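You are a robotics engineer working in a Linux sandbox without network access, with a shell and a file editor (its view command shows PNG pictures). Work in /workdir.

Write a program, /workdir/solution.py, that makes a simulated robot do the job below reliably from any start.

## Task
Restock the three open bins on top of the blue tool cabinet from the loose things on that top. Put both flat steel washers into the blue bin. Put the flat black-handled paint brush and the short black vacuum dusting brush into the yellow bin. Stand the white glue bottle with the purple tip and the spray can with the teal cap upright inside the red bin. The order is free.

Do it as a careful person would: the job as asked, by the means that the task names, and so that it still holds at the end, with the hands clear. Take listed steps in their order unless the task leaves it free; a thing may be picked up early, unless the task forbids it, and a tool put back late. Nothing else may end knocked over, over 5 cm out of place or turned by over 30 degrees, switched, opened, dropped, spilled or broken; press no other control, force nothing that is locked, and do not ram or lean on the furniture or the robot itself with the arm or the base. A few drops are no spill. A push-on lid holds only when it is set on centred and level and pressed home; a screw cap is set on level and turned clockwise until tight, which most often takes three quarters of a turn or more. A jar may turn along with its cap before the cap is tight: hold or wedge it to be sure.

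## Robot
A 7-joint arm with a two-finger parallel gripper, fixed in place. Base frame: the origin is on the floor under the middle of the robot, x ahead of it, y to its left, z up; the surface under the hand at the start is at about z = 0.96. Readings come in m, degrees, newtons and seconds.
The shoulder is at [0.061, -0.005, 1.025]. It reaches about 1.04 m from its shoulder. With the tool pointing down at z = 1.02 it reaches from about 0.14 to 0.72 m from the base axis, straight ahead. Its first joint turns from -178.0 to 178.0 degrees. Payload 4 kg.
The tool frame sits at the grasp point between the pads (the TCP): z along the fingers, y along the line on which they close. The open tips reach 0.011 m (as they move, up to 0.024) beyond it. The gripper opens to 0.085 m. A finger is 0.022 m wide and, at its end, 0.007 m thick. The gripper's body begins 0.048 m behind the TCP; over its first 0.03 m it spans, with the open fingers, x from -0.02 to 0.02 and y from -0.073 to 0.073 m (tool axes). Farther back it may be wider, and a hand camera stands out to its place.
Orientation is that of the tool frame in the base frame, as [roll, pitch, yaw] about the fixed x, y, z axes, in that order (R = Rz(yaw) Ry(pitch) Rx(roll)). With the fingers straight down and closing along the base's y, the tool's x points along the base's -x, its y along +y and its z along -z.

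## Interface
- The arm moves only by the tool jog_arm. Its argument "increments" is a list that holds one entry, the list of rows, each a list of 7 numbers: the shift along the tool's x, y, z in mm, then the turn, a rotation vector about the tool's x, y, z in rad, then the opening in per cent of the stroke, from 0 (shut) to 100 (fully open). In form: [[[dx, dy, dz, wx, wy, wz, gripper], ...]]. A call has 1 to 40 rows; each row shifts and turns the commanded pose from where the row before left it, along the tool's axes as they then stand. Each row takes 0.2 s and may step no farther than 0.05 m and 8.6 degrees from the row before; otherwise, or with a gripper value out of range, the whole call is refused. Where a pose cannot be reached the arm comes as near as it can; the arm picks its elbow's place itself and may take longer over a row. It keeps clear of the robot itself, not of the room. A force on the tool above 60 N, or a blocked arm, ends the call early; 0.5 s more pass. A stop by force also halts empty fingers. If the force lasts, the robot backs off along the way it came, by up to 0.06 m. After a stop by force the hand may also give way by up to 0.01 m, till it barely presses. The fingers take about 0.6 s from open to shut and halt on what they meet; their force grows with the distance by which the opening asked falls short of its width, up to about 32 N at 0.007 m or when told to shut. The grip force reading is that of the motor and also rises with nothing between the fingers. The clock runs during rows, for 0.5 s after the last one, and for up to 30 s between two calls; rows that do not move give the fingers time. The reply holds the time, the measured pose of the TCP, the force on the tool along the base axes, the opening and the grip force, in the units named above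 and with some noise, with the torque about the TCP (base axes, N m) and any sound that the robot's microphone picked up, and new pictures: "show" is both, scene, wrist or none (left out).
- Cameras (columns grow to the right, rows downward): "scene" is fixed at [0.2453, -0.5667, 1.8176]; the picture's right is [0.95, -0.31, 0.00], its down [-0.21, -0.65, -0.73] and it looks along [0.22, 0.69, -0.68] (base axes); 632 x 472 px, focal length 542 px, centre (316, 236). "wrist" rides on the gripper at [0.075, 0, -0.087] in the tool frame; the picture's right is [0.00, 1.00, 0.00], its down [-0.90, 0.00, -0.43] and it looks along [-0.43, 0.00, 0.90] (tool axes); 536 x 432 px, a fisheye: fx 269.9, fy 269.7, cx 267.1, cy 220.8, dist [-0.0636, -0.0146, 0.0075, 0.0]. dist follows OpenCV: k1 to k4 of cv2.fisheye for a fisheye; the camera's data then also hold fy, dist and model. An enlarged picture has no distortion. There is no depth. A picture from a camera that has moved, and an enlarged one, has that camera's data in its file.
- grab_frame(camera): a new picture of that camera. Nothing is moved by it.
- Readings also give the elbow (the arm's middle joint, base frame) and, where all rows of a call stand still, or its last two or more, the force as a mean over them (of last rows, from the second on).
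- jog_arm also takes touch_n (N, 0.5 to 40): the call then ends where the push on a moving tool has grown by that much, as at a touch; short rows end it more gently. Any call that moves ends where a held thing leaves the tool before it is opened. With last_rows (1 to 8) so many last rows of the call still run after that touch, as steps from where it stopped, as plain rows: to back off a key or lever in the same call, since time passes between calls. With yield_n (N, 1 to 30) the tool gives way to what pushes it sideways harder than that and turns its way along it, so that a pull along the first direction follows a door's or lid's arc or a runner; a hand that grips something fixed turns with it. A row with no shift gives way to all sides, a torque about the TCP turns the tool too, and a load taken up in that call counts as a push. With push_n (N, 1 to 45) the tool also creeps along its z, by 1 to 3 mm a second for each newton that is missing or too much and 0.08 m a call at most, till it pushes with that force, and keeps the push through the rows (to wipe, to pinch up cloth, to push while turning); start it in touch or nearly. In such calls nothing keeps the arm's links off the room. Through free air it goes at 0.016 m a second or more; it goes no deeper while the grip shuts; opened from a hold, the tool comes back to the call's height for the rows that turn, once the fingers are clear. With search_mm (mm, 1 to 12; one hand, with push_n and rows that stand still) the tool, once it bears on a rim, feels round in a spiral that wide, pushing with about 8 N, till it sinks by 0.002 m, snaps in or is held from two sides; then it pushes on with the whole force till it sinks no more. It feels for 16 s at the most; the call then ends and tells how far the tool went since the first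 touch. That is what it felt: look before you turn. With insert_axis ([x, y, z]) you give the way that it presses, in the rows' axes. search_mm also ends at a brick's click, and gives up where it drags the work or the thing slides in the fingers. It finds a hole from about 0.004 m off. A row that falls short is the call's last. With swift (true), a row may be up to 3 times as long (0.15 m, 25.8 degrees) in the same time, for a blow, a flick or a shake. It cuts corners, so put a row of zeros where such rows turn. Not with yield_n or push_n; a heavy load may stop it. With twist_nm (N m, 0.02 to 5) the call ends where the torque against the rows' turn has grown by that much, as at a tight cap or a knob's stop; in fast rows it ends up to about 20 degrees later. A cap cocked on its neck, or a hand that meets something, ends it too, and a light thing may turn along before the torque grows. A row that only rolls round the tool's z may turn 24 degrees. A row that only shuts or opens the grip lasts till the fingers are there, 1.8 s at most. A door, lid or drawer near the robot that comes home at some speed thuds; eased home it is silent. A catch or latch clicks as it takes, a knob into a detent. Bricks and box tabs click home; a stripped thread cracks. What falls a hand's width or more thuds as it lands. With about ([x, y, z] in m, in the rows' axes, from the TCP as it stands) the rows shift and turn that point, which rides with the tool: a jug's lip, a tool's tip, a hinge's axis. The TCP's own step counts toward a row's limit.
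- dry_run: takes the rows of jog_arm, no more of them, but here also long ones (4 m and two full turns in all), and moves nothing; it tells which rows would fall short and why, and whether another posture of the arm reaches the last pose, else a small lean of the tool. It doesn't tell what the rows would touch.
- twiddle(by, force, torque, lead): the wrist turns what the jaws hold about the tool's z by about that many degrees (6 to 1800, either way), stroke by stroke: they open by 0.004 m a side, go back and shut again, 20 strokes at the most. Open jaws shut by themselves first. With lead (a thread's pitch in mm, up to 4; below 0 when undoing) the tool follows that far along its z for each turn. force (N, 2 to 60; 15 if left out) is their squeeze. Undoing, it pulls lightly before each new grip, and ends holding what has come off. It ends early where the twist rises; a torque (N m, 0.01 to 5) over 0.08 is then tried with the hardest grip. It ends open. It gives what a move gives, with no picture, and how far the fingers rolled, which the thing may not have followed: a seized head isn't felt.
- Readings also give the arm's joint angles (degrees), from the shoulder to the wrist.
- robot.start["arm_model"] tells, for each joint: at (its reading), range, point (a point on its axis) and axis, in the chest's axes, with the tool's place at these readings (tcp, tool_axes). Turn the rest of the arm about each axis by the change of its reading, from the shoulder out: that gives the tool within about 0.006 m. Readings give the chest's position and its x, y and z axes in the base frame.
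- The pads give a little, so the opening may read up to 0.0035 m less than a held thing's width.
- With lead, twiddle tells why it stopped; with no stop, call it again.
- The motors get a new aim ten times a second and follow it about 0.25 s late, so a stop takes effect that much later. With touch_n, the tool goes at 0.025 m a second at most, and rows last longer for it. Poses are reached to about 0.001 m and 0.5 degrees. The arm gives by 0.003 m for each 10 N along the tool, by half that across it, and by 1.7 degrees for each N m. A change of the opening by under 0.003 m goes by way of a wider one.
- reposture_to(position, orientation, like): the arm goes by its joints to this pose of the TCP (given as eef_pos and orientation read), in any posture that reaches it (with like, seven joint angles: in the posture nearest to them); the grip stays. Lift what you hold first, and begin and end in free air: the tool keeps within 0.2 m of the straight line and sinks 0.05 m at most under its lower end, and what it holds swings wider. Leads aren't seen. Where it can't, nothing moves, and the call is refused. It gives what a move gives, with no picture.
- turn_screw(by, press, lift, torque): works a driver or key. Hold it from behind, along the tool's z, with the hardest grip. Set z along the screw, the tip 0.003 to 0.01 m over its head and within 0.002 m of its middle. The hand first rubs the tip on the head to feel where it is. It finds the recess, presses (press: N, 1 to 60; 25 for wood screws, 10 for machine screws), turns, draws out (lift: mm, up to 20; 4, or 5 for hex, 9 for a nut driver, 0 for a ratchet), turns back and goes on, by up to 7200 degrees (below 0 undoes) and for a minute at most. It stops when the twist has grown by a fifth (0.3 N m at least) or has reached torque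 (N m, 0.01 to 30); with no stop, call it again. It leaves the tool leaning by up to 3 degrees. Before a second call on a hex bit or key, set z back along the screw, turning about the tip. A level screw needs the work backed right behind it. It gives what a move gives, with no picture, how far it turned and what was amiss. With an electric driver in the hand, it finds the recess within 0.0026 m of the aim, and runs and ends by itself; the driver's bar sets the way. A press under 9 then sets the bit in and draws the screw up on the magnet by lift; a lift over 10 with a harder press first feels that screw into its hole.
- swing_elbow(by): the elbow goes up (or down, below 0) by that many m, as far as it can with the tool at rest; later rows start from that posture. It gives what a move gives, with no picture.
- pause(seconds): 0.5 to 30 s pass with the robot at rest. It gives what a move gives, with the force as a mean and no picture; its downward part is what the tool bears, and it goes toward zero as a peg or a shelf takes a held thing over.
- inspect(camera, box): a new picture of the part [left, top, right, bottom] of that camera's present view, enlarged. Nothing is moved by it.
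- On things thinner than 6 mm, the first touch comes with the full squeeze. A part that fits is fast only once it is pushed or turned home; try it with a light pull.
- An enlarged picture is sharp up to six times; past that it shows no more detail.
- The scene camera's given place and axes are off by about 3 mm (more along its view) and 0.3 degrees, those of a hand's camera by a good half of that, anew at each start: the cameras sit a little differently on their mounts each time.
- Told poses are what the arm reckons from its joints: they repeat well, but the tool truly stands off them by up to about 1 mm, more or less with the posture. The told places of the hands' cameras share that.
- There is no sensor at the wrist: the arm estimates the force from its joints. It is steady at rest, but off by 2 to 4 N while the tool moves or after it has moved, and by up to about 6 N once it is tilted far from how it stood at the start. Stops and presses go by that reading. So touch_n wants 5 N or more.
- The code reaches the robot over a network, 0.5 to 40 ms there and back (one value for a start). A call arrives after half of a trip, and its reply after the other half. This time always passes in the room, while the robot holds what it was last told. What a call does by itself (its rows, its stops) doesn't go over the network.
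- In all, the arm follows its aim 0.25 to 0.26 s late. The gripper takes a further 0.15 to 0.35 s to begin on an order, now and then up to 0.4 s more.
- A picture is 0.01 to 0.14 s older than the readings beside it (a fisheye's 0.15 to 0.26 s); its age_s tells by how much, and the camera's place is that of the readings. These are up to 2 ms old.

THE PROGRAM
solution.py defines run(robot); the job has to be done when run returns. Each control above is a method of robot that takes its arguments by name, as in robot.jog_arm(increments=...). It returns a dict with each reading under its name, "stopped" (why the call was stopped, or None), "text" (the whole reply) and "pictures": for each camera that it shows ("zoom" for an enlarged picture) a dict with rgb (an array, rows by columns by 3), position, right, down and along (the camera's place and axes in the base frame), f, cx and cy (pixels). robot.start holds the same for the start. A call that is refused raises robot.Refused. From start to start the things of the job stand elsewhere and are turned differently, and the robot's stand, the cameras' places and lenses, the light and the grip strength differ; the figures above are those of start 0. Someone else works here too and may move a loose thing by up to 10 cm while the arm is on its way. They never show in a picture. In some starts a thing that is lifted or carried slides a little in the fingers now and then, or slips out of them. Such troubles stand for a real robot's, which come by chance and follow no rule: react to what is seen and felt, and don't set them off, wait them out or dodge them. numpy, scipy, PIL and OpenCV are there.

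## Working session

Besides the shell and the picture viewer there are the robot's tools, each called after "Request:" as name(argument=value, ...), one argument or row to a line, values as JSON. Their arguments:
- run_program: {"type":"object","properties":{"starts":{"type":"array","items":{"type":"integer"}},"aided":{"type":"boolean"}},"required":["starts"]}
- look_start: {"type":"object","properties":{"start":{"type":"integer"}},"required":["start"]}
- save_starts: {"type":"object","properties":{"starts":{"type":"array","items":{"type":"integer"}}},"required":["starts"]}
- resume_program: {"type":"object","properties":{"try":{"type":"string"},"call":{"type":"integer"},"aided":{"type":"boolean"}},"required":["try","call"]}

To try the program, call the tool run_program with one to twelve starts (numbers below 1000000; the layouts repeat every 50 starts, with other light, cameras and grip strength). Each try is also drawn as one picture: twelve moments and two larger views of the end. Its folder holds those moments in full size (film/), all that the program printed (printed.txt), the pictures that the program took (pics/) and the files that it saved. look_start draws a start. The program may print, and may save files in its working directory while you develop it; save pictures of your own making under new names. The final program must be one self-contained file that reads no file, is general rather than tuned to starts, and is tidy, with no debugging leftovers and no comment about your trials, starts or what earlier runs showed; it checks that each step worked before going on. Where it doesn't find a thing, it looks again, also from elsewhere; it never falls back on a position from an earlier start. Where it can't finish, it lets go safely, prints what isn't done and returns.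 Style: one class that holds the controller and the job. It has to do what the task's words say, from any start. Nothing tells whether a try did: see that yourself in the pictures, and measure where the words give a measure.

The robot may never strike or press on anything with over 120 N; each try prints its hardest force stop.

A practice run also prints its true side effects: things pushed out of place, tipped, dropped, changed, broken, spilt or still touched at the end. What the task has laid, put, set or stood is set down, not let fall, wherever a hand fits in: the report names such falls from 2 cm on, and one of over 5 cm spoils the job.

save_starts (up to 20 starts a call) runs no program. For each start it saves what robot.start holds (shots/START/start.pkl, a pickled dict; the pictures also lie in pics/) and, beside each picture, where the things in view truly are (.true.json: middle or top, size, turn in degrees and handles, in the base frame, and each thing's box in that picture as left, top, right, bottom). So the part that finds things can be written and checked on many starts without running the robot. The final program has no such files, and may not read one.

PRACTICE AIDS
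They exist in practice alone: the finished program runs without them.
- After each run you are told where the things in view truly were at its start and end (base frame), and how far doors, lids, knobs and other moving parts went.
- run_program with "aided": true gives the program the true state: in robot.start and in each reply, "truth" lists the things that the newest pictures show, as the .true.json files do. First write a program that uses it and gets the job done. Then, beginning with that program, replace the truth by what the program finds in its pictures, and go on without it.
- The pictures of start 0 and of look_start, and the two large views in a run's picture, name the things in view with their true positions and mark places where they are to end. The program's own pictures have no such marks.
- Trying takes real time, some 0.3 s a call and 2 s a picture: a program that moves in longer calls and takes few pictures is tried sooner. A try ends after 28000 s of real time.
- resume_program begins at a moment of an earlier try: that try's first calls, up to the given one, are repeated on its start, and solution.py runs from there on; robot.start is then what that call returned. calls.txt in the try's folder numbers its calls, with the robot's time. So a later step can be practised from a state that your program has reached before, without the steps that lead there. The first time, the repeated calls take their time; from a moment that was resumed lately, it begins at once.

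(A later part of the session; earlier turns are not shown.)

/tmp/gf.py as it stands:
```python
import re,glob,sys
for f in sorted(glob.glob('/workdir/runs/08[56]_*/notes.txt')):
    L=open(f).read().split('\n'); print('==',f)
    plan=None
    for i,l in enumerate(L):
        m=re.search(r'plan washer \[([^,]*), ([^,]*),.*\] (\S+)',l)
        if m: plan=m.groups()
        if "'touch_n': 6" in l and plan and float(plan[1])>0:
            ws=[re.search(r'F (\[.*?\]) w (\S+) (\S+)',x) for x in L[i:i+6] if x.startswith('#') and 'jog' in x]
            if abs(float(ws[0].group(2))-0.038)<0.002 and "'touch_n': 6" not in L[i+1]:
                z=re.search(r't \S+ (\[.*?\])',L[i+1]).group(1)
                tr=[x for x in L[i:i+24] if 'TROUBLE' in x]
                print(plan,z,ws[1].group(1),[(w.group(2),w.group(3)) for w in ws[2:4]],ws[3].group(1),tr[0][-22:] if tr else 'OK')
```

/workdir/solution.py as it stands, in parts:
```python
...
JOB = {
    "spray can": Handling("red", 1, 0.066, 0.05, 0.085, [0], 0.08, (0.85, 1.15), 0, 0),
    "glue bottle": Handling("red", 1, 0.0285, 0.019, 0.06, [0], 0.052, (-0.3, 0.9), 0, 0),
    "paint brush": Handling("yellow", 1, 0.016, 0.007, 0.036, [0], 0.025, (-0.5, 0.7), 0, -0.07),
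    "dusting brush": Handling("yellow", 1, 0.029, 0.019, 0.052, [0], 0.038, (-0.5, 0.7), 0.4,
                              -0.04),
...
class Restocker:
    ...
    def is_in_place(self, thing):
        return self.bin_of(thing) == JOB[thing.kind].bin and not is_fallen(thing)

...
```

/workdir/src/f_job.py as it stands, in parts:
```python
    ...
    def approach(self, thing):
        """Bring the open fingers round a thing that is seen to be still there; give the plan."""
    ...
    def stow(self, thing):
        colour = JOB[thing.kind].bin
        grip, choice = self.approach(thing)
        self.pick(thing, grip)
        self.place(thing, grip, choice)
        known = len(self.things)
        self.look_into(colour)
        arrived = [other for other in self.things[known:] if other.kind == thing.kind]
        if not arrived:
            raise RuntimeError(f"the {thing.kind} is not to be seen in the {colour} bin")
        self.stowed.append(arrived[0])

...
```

Request:
run_program(
  starts=[2085,2098,2092,2089],
  aided=true,
)

```text
start 2085: the program ran to its end; ended at 350 s after 281 calls; force stops 0; side effects: washer was dropped, not set down; washer was dropped, not set down; washer was let fall 13 cm into its place; washer was let fall 13 cm into its place; picture: runs/088_start2085/film.png
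truly, at the start (base frame, m): washer middle [0.51, 0.144, 0.961], turned -45.0 degrees; parts bin middle [0.704, -0.033, 1.022], turned -84.0 degrees; washer middle [0.477, 0.034, 0.961], turned 168.0 degrees; black-handled paint brush middle [0.631, 0.1, 0.966], turned -90.0 degrees; parts bin middle [0.757, 0.2, 1.022], turned -90.0 degrees; black dusting brush attachment middle [0.558, 0.202, 0.979], turned -87.0 degrees; glue bottle middle [0.518, -0.058, 1.047], turned 0.0 degrees; parts bin top [0.757, -0.24, 0.964], turned -90.0 degrees; contact cleaner can middle [0.574, -0.3, 1.041], turned -79.0 degrees
truly, at the end (base frame, m): washer middle [0.683, -0.025, 0.965], turned 92.0 degrees; parts bin middle [0.713, -0.033, 1.022], turned -83.0 degrees; washer middle [0.75, -0.043, 0.965], turned 138.0 degrees; black-handled paint brush middle [0.631, 0.099, 0.966], turned -89.0 degrees; parts bin middle [0.757, 0.2, 1.022], turned -90.0 degrees; black dusting brush attachment middle [0.558, 0.202, 0.979], turned -87.0 degrees; glue bottle middle [0.518, -0.058, 1.047], turned 0.0 degrees; parts bin top [0.757, -0.24, 0.964], turned -90.0 degrees; contact cleaner can middle [0.574, -0.3, 1.041], turned -79.0 degrees; lid middle [0.574, -0.3, 1.113], turned -79.0 degrees; top tool cabinet drawer middle [0.558, -0.02, 0.841], slid to 0.0 (shut 0.0, open 0.375); parts bin middle [0.757, -0.24, 1.022], turned -90.0 degrees
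truly, parts that move: top tool cabinet drawer slides from 0 (shut) to 375 (open) mm: 0 at the start, 0 to 0 on the way, 0 at the end; second tool cabinet drawer slides from 0 (shut) to 375 (open) mm: 0 at the start, 0 to 0 on the way, 0 at the end
washer in bin at [-0.046  0.008]
washer in bin at [ 0.026 -0.022]
Looking again: the washer slipped out of the fingers.
Looking again: the grip on the washer failed.

start 2098: the program ran to its end; ended at 368 s after 298 calls; force stops 0; side effects: washer was dropped, not set down; washer was dropped, not set down; washer was let fall 13 cm into its place; washer was let fall 13 cm into its place; picture: runs/088_start2098/film.png
truly, at the start (base frame, m): washer middle [0.446, 0.066, 0.961], turned -101.0 degrees; parts bin middle [0.713, -0.009, 1.022], turned 94.0 degrees; washer middle [0.519, -0.202, 0.961], turned -40.0 degrees; black-handled paint brush middle [0.534, 0.081, 0.966], turned 175.0 degrees; parts bin middle [0.707, 0.2, 1.022], turned -90.0 degrees; black dusting brush attachment middle [0.508, 0.202, 0.979], turned -87.0 degrees; glue bottle middle [0.507, -0.068, 1.047], turned 105.0 degrees; parts bin top [0.671, -0.211, 0.964], turned 85.0 degrees; contact cleaner can middle [0.452, -0.3, 1.041], turned 60.0 degrees; lid middle [0.452, -0.3, 1.113], turned 60.0 degrees
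truly, at the end (base frame, m): washer middle [0.687, -0.019, 0.965], turned -137.0 degrees; parts bin middle [0.717, -0.003, 1.022], turned 95.0 degrees; washer middle [0.745, -0.009, 0.965], turned 65.0 degrees; black-handled paint brush middle [0.534, 0.081, 0.966], turned 175.0 degrees; parts bin middle [0.707, 0.2, 1.022], turned -90.0 degrees; black dusting brush attachment middle [0.508, 0.202, 0.979], turned -87.0 degrees; glue bottle middle [0.507, -0.068, 1.047], turned 105.0 degrees; parts bin top [0.671, -0.211, 0.964], turned 85.0 degrees; contact cleaner can middle [0.452, -0.3, 1.041], turned 60.0 degrees; lid middle [0.452, -0.3, 1.113], turned 60.0 degrees; parts bin middle [0.671, -0.211, 1.022], turned 85.0 degrees; top tool cabinet drawer middle [0.508, -0.02, 0.841], slid to 0.0 (shut 0.0, open 0.375)
truly, parts that move: top tool cabinet drawer slides from 0 (shut) to 375 (open) mm: 0 at the start, 0 to 0 on the way, 0 at the end; second tool cabinet drawer slides from 0 (shut) to 375 (open) mm: 0 at the start, 0 to 0 on the way, 0 at the end; third tool cabinet drawer slides from 0 (shut) to 375 (open) mm: 0 at the start, 0 to 0 on the way, 0 at the end
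drag True None
washer in bin at [-0.045  0.002]
washer in bin at [0.03  0.019]
Looking again: the grip on the washer failed.
Looking again: the grip on the washer failed.

start 2092: the program ran to its end; ended at 252 s after 188 calls; force stops 0; side effects: none; picture: runs/088_start2092/film.png
truly, at the start (base frame, m): washer middle [0.469, -0.013, 0.961], turned 12.0 degrees; parts bin middle [0.757, -0.02, 1.022], turned -90.0 degrees; washer middle [0.502, 0.058, 0.961], turned 41.0 degrees; black-handled paint brush middle [0.631, 0.1, 0.966], turned -90.0 degrees; parts bin middle [0.757, 0.2, 1.022], turned -90.0 degrees; black dusting brush attachment middle [0.558, 0.202, 0.979], turned -87.0 degrees; glue bottle middle [0.501, -0.176, 1.047], turned -166.0 degrees; parts bin top [0.757, -0.24, 0.964], turned -90.0 degrees; contact cleaner can middle [0.57, -0.288, 1.041], turned -154.0 degrees; lid middle [0.57, -0.288, 1.113], turned -154.0 degrees
truly, at the end (base frame, m): washer middle [0.788, -0.051, 0.965], turned -121.0 degrees; parts bin middle [0.758, -0.021, 1.022], turned -90.0 degrees; washer middle [0.72, -0.054, 0.965], turned -156.0 degrees; black-handled paint brush middle [0.631, 0.1, 0.966], turned -90.0 degrees; parts bin middle [0.757, 0.2, 1.022], turned -90.0 degrees; black dusting brush attachment middle [0.558, 0.202, 0.979], turned -87.0 degrees; glue bottle middle [0.501, -0.176, 1.047], turned -166.0 degrees; parts bin top [0.757, -0.24, 0.964], turned -90.0 degrees; contact cleaner can middle [0.57, -0.288, 1.041], turned -154.0 degrees; lid middle [0.57, -0.288, 1.113], turned -154.0 degrees; top tool cabinet drawer middle [0.558, -0.02, 0.841], slid to 0.0 (shut 0.0, open 0.375); parts bin middle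 [0.757, -0.24, 1.022], turned -90.0 degrees
truly, parts that move: top tool cabinet drawer slides from 0 (shut) to 375 (open) mm: 0 at the start, 0 to 0 on the way, 0 at the end; second tool cabinet drawer slides from 0 (shut) to 375 (open) mm: 0 at the start, 0 to 0 on the way, 0 at the end; third tool cabinet drawer slides from 0 (shut) to 375 (open) mm: 0 at the start, 0 to 0 on the way, 0 at the end
preamble the washer slipped out of the fingers
washer in bin at [-0.203  0.025]
washer in bin at [0.047 0.025]

start 2089: the program ran to its end; ended at 392 s after 306 calls; force stops 0; side effects: washer was dropped, not set down; washer was let fall 14 cm into its place; picture: runs/088_start2089/film.png
truly, at the start (base frame, m): washer middle [0.443, 0.033, 0.961], turned 174.0 degrees; parts bin middle [0.707, 0.03, 1.022], turned -90.0 degrees; washer middle [0.521, -0.099, 0.961], turned 168.0 degrees; black-handled paint brush middle [0.581, 0.15, 0.966], turned -90.0 degrees; parts bin middle [0.707, 0.25, 1.022], turned -90.0 degrees; black dusting brush attachment middle [0.508, 0.252, 0.979], turned -87.0 degrees; glue bottle middle [0.431, -0.14, 1.047], turned 152.0 degrees; parts bin top [0.707, -0.19, 0.964], turned -90.0 degrees; contact cleaner can middle [0.432, -0.266, 1.041], turned 122.0 degrees
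truly, at the end (base frame, m): washer middle [0.77, 0.04, 0.965], turned -34.0 degrees; parts bin middle [0.71, 0.032, 1.022], turned -90.0 degrees; washer middle [0.724, 0.072, 0.965], turned -167.0 degrees; black-handled paint brush middle [0.581, 0.147, 0.966], turned -87.0 degrees; parts bin middle [0.707, 0.25, 1.022], turned -90.0 degrees; black dusting brush attachment middle [0.51, 0.256, 0.979], turned -86.0 degrees; glue bottle middle [0.431, -0.14, 1.047], turned 152.0 degrees; parts bin top [0.707, -0.19, 0.964], turned -90.0 degrees; contact cleaner can middle [0.432, -0.266, 1.041], turned 122.0 degrees; lid middle [0.432, -0.266, 1.113], turned 122.0 degrees; top tool cabinet drawer middle [0.508, 0.03, 0.841], slid to 0.0 (shut 0.0, open 0.375); parts bin middle [0.707, -0.19, 1.022], turned -90.0 degrees
truly, parts that move: top tool cabinet drawer slides from 0 (shut) to 375 (open) mm: 0 at the start, 0 to 0 on the way, 0 at the end; second tool cabinet drawer slides from 0 (shut) to 375 (open) mm: 0 at the start, 0 to 0 on the way, 0 at the end; third tool cabinet drawer slides from 0 (shut) to 375 (open) mm: 0 at the start, 0 to 0 on the way, 0 at the end
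washer in bin at [ 0.024 -0.002]
washer in bin at [-0.033  0.005]
Looking again: the grip on the washer failed.
Looking again: the washer slipped out of the fingers.
Looking again: the arm did not get where it was sent.
drag True None
```

```bash
cd /workdir && sed -i 's/08\[56\]/088/' /tmp/gf.py && python3 /tmp/gf.py; for s in 2085 2098 2092; do echo "== $s"; awk '/plan washer/{c++} c>=3' runs/088_start$s/notes.txt | grep -E "plan washer|ADD washer|TROUBLE|w 0\.02[0-9]* |w 0\.030" | sed -E 's/ q \[.*\]//; s/(plan washer \[[^,]*,[^,]*),.*\]/\1]/; s/jog_arm//' | cut -c1-150 | tail -n 34; done
```

```text
== /workdir/runs/088_start2085/notes.txt
('0.68', '0.222', '0.74') [0.6637, -0.0241, 0.9884] [0.1, -1.4, 7.5] [('0.0252', '2.5'), ('0.0232', '5.9')] [-1.2, -0.6, 9.4] OK
('-0.789', '0.385', '0.86') [0.7378, -0.0533, 0.9891] [0.1, -1.8, 2.3] [('0.0265', '1.4'), ('0.0237', '5.5')] [-0.1, -2.9, 2.9] ped out of the fingers
('-0.759', '0.381', '1.06') [0.7451, -0.0537, 0.9887] [-0.4, -1.3, 5.3] [('0.0244', '1.6'), ('0.0211', '2.7')] [-1.6, -2.8, 4.9] p on the washer failed
('-0.741', '0.38', '0.72') [0.7428, -0.0504, 0.989] [-1.5, -2.2, 3.1] [('0.0256', '1.9'), ('0.0232', '3.9')] [-0.9, -2.6, 7.2] OK
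== /workdir/runs/088_start2089/notes.txt
('-0.023', '0.483', '6.81') [0.7269, 0.0292, 0.989] [-2.5, 0.6, 6.9] [('0.0252', '0.3'), ('0.0224', '5.6')] [-2.0, -2.4, 6.0] p on the washer failed
('-0.174', '0.332', '7.71') [0.7301, 0.0291, 0.9885] [-3.4, -0.3, 7.1] [('0.0245', '2.3'), ('0.0228', '6.7')] [-4.6, 0.1, 8.7] ped out of the fingers
('0.788', '0.222', '1.09') [0.6799, 0.0439, 0.9883] [0.3, -0.5, 3.6] [('0.0255', '0.0'), ('0.0231', '6.7')] [-1.1, -0.1, 5.7] OK
== /workdir/runs/088_start2092/notes.txt
('0.529', '0.549', '2.81') [0.7984, 0.002, 0.989] [-2.7, 1.2, 3.8] [('0.0257', '0.0'), ('0.0232', '5.5')] [-4.5, 1.8, 5.5] OK
== /workdir/runs/088_start2098/notes.txt
('3.072', '0.433', '6.3') [0.7546, -0.0082, 0.9889] [-1.6, -0.2, 4.7] [('0.0252', '0.9'), ('0.022', '2.0')] [0.9, 0.7, 1.3] p on the washer failed
('3.053', '0.543', '7.84') [0.7527, -0.008, 0.9889] [-2.1, 0.0, 6.0] [('0.0252', '0.3'), ('0.0216', '3.4')] [-0.6, -0.9, 6.8] p on the washer failed
('2.849', '0.377', '8.26') [0.7637, -0.0093, 0.9889] [-1.9, 0.3, 4.4] [('0.0256', '0.9'), ('0.0232', '8.3')] [-0.5, -0.9, 5.2] OK
('2.385', '0.259', '3.18') [0.6893, -0.0272, 0.9887] [0.2, 1.1, 1.7] [('0.0259', '0.3'), ('0.0232', '8.4')] [-1.3, 0.0, 3.9] OK
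== 2085
    [45] plan washer [-0.754, 0.0] 44.2
    [47] plan washer [0.68, 0.222] 0.74
#140  3  t 169.4 [0.6637, -0.0232, 0.9897] [179.9, -12.9, 45.1] F [-2.1, -0.3, 10.0] w 0.0252 2.5  
#141  3  t 170.9 [0.6639, -0.0232, 0.9898] [179.8, -12.7, 45.1] F [-1.2, -0.6, 9.4] w 0.0232 5.9  
#142  9  t 178.2 [0.6637, -0.0239, 1.0194] [179.9, -12.5, 45.1] F [1.8, -1.9, 2.5] w 0.0232 5.9  
#143  2  t 179.1 [0.6637, -0.0239, 1.0193] [179.9, -12.5, 45.1] F [1.6, -2.3, 2.8] w 0.0232 6.4  
#147  3  t 180.5 [0.6817, -0.0209, 1.0353] [-179.9, -13.9, 44.6] F [0.8, -2.7, 0.6] w 0.0232 5.5  
#148  7 {'touch_n': 8} t 182.4 [0.683, -0.0222, 1.0149] [-179.5, -13.7, 44.5] F [1.9, -1.8, -0.7] w 0.0232 5.9  
#149  23 {'touch_n': 6} t 187.4 [0.683, -0.0217, 0.9899] [-179.7, -13.7, 44.5] F [0.4, -0.5, 0.8] w 0.0232 5.4 stopped in row 22: the force on the too
    [54] ADD washer [0.681, -0.026, 0.964] 6.583
    [57] plan washer [-1.603, 0.0] 423.29
    [59] plan washer [-0.789, 0.385] 0.86
#171  3  t 218.3 [0.7381, -0.0534, 0.9898] [-179.8, -22.2, -38.9] F [0.4, -2.6, 2.6] w 0.0265 1.4  
#172  3  t 219.4 [0.7379, -0.0536, 0.9899] [-179.8, -22.2, -39.0] F [-0.1, -2.9, 2.9] w 0.0237 5.5  
#173  8  t 226.0 [0.738, -0.0535, 0.999] [-179.7, -22.3, -39.0] F [0.5, -0.2, 1.0] w 0.0204 0.1 stopped in row 4: the held thing left the tool; the co
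    [65] TROUBLE the washer slipped out of the fingers
#174  13  t 229.1 [0.5602, -0.227, 1.2202] [179.9, -25.1, -24.6] F [-0.3, -1.1, -1.7] w 0.0216 0.0  
    [71] ADD washer [0.74, -0.052, 0.964] 6.798
    [75] plan washer [-1.55, 0.0] 436.57
    [77] plan washer [-0.759, 0.381] 1.06
#217  3  t 271.7 [0.7454, -0.055, 0.9899] [-179.8, -22.3, -36.6] F [-0.5, -1.9, 6.2] w 0.0244 1.6  
#218  3  t 273.2 [0.7452, -0.0551, 0.99] [-179.8, -22.5, -36.7] F [-1.6, -2.8, 4.9] w 0.0211 2.7  
    [78] TROUBLE the grip on the washer failed
    [82] ADD washer [0.742, -0.05, 0.964] 7.026
    [84] plan washer [-1.57, 0.0] 445.14
    [87] plan washer [-0.741, 0.38] 0.72
#264  3  t 320.3 [0.7423, -0.0521, 0.9899] [-179.8, -22.2, -35.8] F [-0.9, -2.9, 7.8] w 0.0256 1.9  
#265  3  t 322.4 [0.743, -0.0517, 0.9901] [-179.8, -22.1, -35.8] F [-0.9, -2.6, 7.2] w 0.0232 3.9  
#266  9  t 329.4 [0.7427, -0.0501, 1.0203] [-180.0, -21.6, -35.7] F [0.4, -2.0, 0.4] w 0.0232 4.5  
#267  2  t 330.3 [0.7426, -0.0501, 1.0201] [-180.0, -21.6, -35.7] F [-0.4, -2.0, 0.7] w 0.0232 4.3  
#271  3  t 331.6 [0.7529, -0.0449, 1.036] [-178.3, -23.4, -32.5] F [-2.0, -1.0, -0.9] w 0.0232 4.8  
#272  6 {'touch_n': 8} t 333.4 [0.7528, -0.0447, 1.0157] [-179.5, -21.5, -32.0] F [-0.9, -1.8, -0.2] w 0.0232 3.9  
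#273  22 {'touch_n': 6} t 338.3 [0.7521, -0.0444, 0.99] [-179.5, -21.7, -32.0] F [-1.5, -1.7, 4.3] w 0.0232 4.7  
    [93] ADD washer [0.752, -0.042, 0.964] 7.541
== 2098
    [61] ADD washer [0.683, -0.03, 0.964] -175.15
    [65] plan washer [3.726, 0.0] 596.58
    [66] plan washer [3.053, 0.543] 7.84
#203  3  t 238.8 [0.7536, -0.0085, 0.9897] [-179.9, -31.8, -0.2] F [-0.6, -0.3, 6.1] w 0.0252 0.3  
#204  3  t 240.3 [0.7535, -0.009, 0.99] [-179.8, -31.9, -0.3] F [-0.6, -0.9, 6.8] w 0.0216 3.4  
    [67] TROUBLE the grip on the washer failed
    [72] ADD washer [0.76, -0.009, 0.964] -174.693
    [72] ADD washer [0.685, -0.026, 0.964] -174.693
    [75] plan washer [5.526, 0.0] 618.18
    [77] plan washer [2.849, 0.377] 8.26
#250  3  t 286.6 [0.764, -0.0103, 0.99] [-179.8, -22.1, -11.3] F [-0.5, -0.7, 5.0] w 0.0256 0.9  
#251  3  t 288.1 [0.7643, -0.0095, 0.9902] [179.9, -21.9, -11.2] F [-0.5, -0.9, 5.2] w 0.0232 8.3  
#252  9  t 295.8 [0.7633, -0.0091, 1.0209] [179.8, -21.5, -11.2] F [-1.0, 0.5, -1.3] w 0.0232 8.4  
#253  3  t 296.9 [0.7626, -0.0099, 1.0213] [-179.3, -21.6, -13.3] F [0.7, 0.3, -1.8] w 0.0232 8.5  
#257  7  t 299.1 [0.7492, -0.0094, 1.0408] [-173.9, -22.7, -39.9] F [0.2, 1.9, -1.0] w 0.0232 8.2  
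#258  7 {'touch_n': 8} t 301.0 [0.7448, -0.0129, 1.0209] [-175.5, -20.6, -39.7] F [-0.7, -0.3, -1.6] w 0.0232 8.6  
#259  25 {'touch_n': 6} t 306.6 [0.745, -0.0134, 0.9909] [-175.5, -20.7, -39.7] F [-0.8, 0.0, 4.9] w 0.0232 8.3  
#260  3  t 308.3 [0.7448, -0.0133, 0.9909] [-175.6, -20.5, -39.6] F [0.5, 0.8, 0.0] w 0.0295 0.0  
#261  16  t 312.0 [0.7722, 0.0057, 1.1404] [-164.0, -32.7, -44.7] F [0.0, 0.3, -1.6] w 0.0295 0.1  
#262  9  t 314.4 [0.6405, 0.0046, 1.2195] [-180.0, -25.2, 0.5] F [0.0, 0.2, -0.8] w 0.0295 0.1  
    [84] ADD washer [0.742, -0.01, 0.964] -174.568
    [86] plan washer [1.569, 0.0] 100.77
    [89] plan washer [2.385, 0.259] 3.18
#281  3  t 336.7 [0.689, -0.0277, 0.9894] [-179.9, -15.2, -37.7] F [-0.2, 0.2, 3.4] w 0.0259 0.3  
#282  3  t 338.2 [0.6894, -0.0274, 0.9898] [-179.8, -15.3, -37.8] F [-1.3, 0.0, 3.9] w 0.0232 8.4  
#283  8  t 344.9 [0.6893, -0.0272, 1.0202] [-179.9, -15.2, -37.7] F [-0.6, 0.3, -1.9] w 0.0232 8.1  
#284  3  t 346.0 [0.6899, -0.0261, 1.0199] [-179.9, -15.2, -37.7] F [-0.2, 0.8, -1.8] w 0.0232 8.3  
#288  4  t 347.6 [0.688, -0.0177, 1.04] [-179.9, -15.2, -36.9] F [0.2, -0.4, -0.7] w 0.0232 8.2  
#289  7 {'touch_n': 8} t 349.6 [0.6894, -0.0194, 1.0203] [178.8, -13.5, -36.5] F [-0.5, 0.5, -1.2] w 0.0232 8.2  
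#290  26 {'touch_n': 6} t 355.3 [0.6894, -0.0205, 0.9898] [179.1, -13.6, -36.5] F [1.0, 1.1, 0.5] w 0.0236 8.8 stopped in row 26: the force on the too
#291  3  t 356.8 [0.6894, -0.0205, 0.9898] [179.1, -13.6, -36.5] F [1.1, 1.1, -0.1] w 0.0301 0.0  
#292  16  t 360.5 [0.683, -0.0104, 1.1401] [-173.7, -22.6, -38.8] F [0.4, -0.1, -1.3] w 0.0301 0.0  
#293  9  t 362.9 [0.6505, -0.0024, 1.2194] [180.0, -25.4, -0.2] F [1.1, 0.7, -1.3] w 0.0301 0.0  
    [95] ADD washer [0.685, -0.019, 0.964] -174.609
== 2092
    [42] plan washer [1.244, 0.0] 0.22
#140  3  t 162.1 [0.5513, 0.0054, 0.9839] [179.9, 0.0, 70.8] F [-1.8, 0.0, 5.5] w 0.0251 2.1  
#141  3  t 164.1 [0.552, 0.0053, 0.984] [179.9, -0.1, 70.8] F [-1.1, -0.4, 5.2] w 0.0236 6.6  
#142  8  t 171.4 [0.5515, 0.0051, 1.0134] [179.9, -0.1, 70.8] F [-1.3, 0.4, 1.0] w 0.0236 5.9  
#143  25  t 176.9 [0.514, -0.0486, 1.0183] [-177.2, -3.0, -71.3] F [-0.5, 1.1, 0.5] w 0.0236 6.0  
#147  13  t 180.4 [0.7153, -0.0519, 1.033] [-176.7, -2.9, -75.1] F [-1.0, 1.3, 2.3] w 0.0236 6.6  
#148  7 {'touch_n': 8} t 182.3 [0.7171, -0.0524, 1.0136] [-178.2, -2.7, -75.0] F [-0.7, 0.9, 0.9] w 0.0236 6.2  
#149  22 {'touch_n': 6} t 187.0 [0.7179, -0.0515, 0.9888] [-178.4, -2.5, -75.1] F [-0.8, 0.3, 2.0] w 0.0236 6.5 stopped in row 21: the force on the to
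#150  3  t 188.5 [0.7179, -0.0516, 0.9888] [-178.4, -2.5, -75.1] F [-0.8, -0.1, 1.3] w 0.0301 0.1  
#151  16  t 192.2 [0.7054, -0.0509, 1.1333] [-168.6, -5.3, -75.7] F [-0.6, 0.3, 0.9] w 0.0304 0.1  
#152  14  t 195.6 [0.7087, -0.0186, 1.2199] [179.7, -25.2, -1.6] F [-2.1, 1.4, 1.3] w 0.0301 0.0  
    [49] ADD washer [0.717, -0.053, 0.964] 0.007
    [51] plan washer [0.986, 0.0] 1263.03
    [53] plan washer [0.529, 0.549] 2.81
#171  3  t 218.8 [0.7984, 0.0019, 0.9902] [179.9, -31.8, 30.6] F [-2.6, 1.1, 4.8] w 0.0257 0.0  
#172  3  t 220.3 [0.7982, 0.0023, 0.9904] [179.9, -31.7, 30.7] F [-4.5, 1.8, 5.5] w 0.0232 5.5  
#173  8  t 226.7 [0.7987, 0.0022, 1.0197] [179.9, -31.6, 30.7] F [-2.9, 2.6, 1.5] w 0.0232 5.9  
#174  3  t 227.9 [0.7993, -0.0005, 1.0202] [180.0, -30.8, 27.4] F [-2.7, 2.6, 1.8] w 0.0232 5.4  
#178  16  t 231.9 [0.7775, -0.0433, 1.0355] [-179.3, -33.2, -40.3] F [-0.8, -0.1, 1.0] w 0.0232 5.3  
#179  7 {'touch_n': 8} t 233.9 [0.7853, -0.0467, 1.0154] [178.9, -31.4, -39.4] F [-0.6, 1.3, 1.0] w 0.0232 5.5  
#180  23 {'touch_n': 6} t 238.8 [0.7834, -0.0464, 0.9904] [179.2, -31.5, -39.5] F [-1.5, 2.2, 2.8] w 0.0232 6.0 stopped in row 22: the force on the to
#181  3  t 240.3 [0.784, -0.0468, 0.9902] [179.2, -31.5, -39.5] F [-1.4, 1.8, 1.3] w 0.0304 0.0  
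#182  16  t 244.1 [0.7363, -0.0243, 1.1354] [-171.4, -40.3, -44.9] F [-1.0, -0.3, -0.5] w 0.0304 0.0  
#183  10  t 246.6 [0.7026, -0.0282, 1.2195] [179.9, -25.3, -2.5] F [-1.2, 1.0, 0.7] w 0.0304 0.0  
    [60] ADD washer [0.786, -0.051, 0.964] -0.27
```

```bash
cd /workdir && python3 - <<'E'
p='src/f_job.py'; s=open(p).read()
a="""        colour = JOB[thing.kind].bin
        grip, choice = self.approach(thing)
"""
assert a in s
s=s.replace(a,"""        colour = JOB[thing.kind].bin
        if self.is_in_place(thing):
            print(f"The {thing.kind} has fallen into the {colour} bin, or has shifted in it.")
        grip, choice = self.approach(thing)
""")
open(p,'w').write(s)
E
dev/final.sh; diff dev/final_v7.py solution.py; awk 'length>100' solution.py | wc -l; grep -n -E "open\(|truth|note\(" solution.py; python3 -m pyflakes solution.py 2>&1 | head -3; cp solution.py dev/final_v8.py; rm -rf dev/src_v8; cp -r src dev/src_v8
```

```text
7a8
> from itertools import cycle
468a470
>         self.trims = cycle((0, -0.003, 0.0025))             # spread over the camera's tolerance
1324c1326,1327
<             if cost > WORST and thing.kind == "washer":     # the pads' corners hold it less surely
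---
>             if cost > WORST and thing.kind == "washer":
>                 # Aslant, the pads' corners must meet it at its very middle, so the aim is varied.
1325a1329
>                 grip = shift(*next(self.trims) * grip[:2, 0]) @ grip
1327a1332
>                     print(f"Not done: the {thing.kind} is in its bin, but was not set down there.")
1448a1454,1455
>         if self.is_in_place(thing):
>             print(f"The {thing.kind} has fallen into the {colour} bin, or has shifted in it.")
0
python3.13: No module named pyflakes
```

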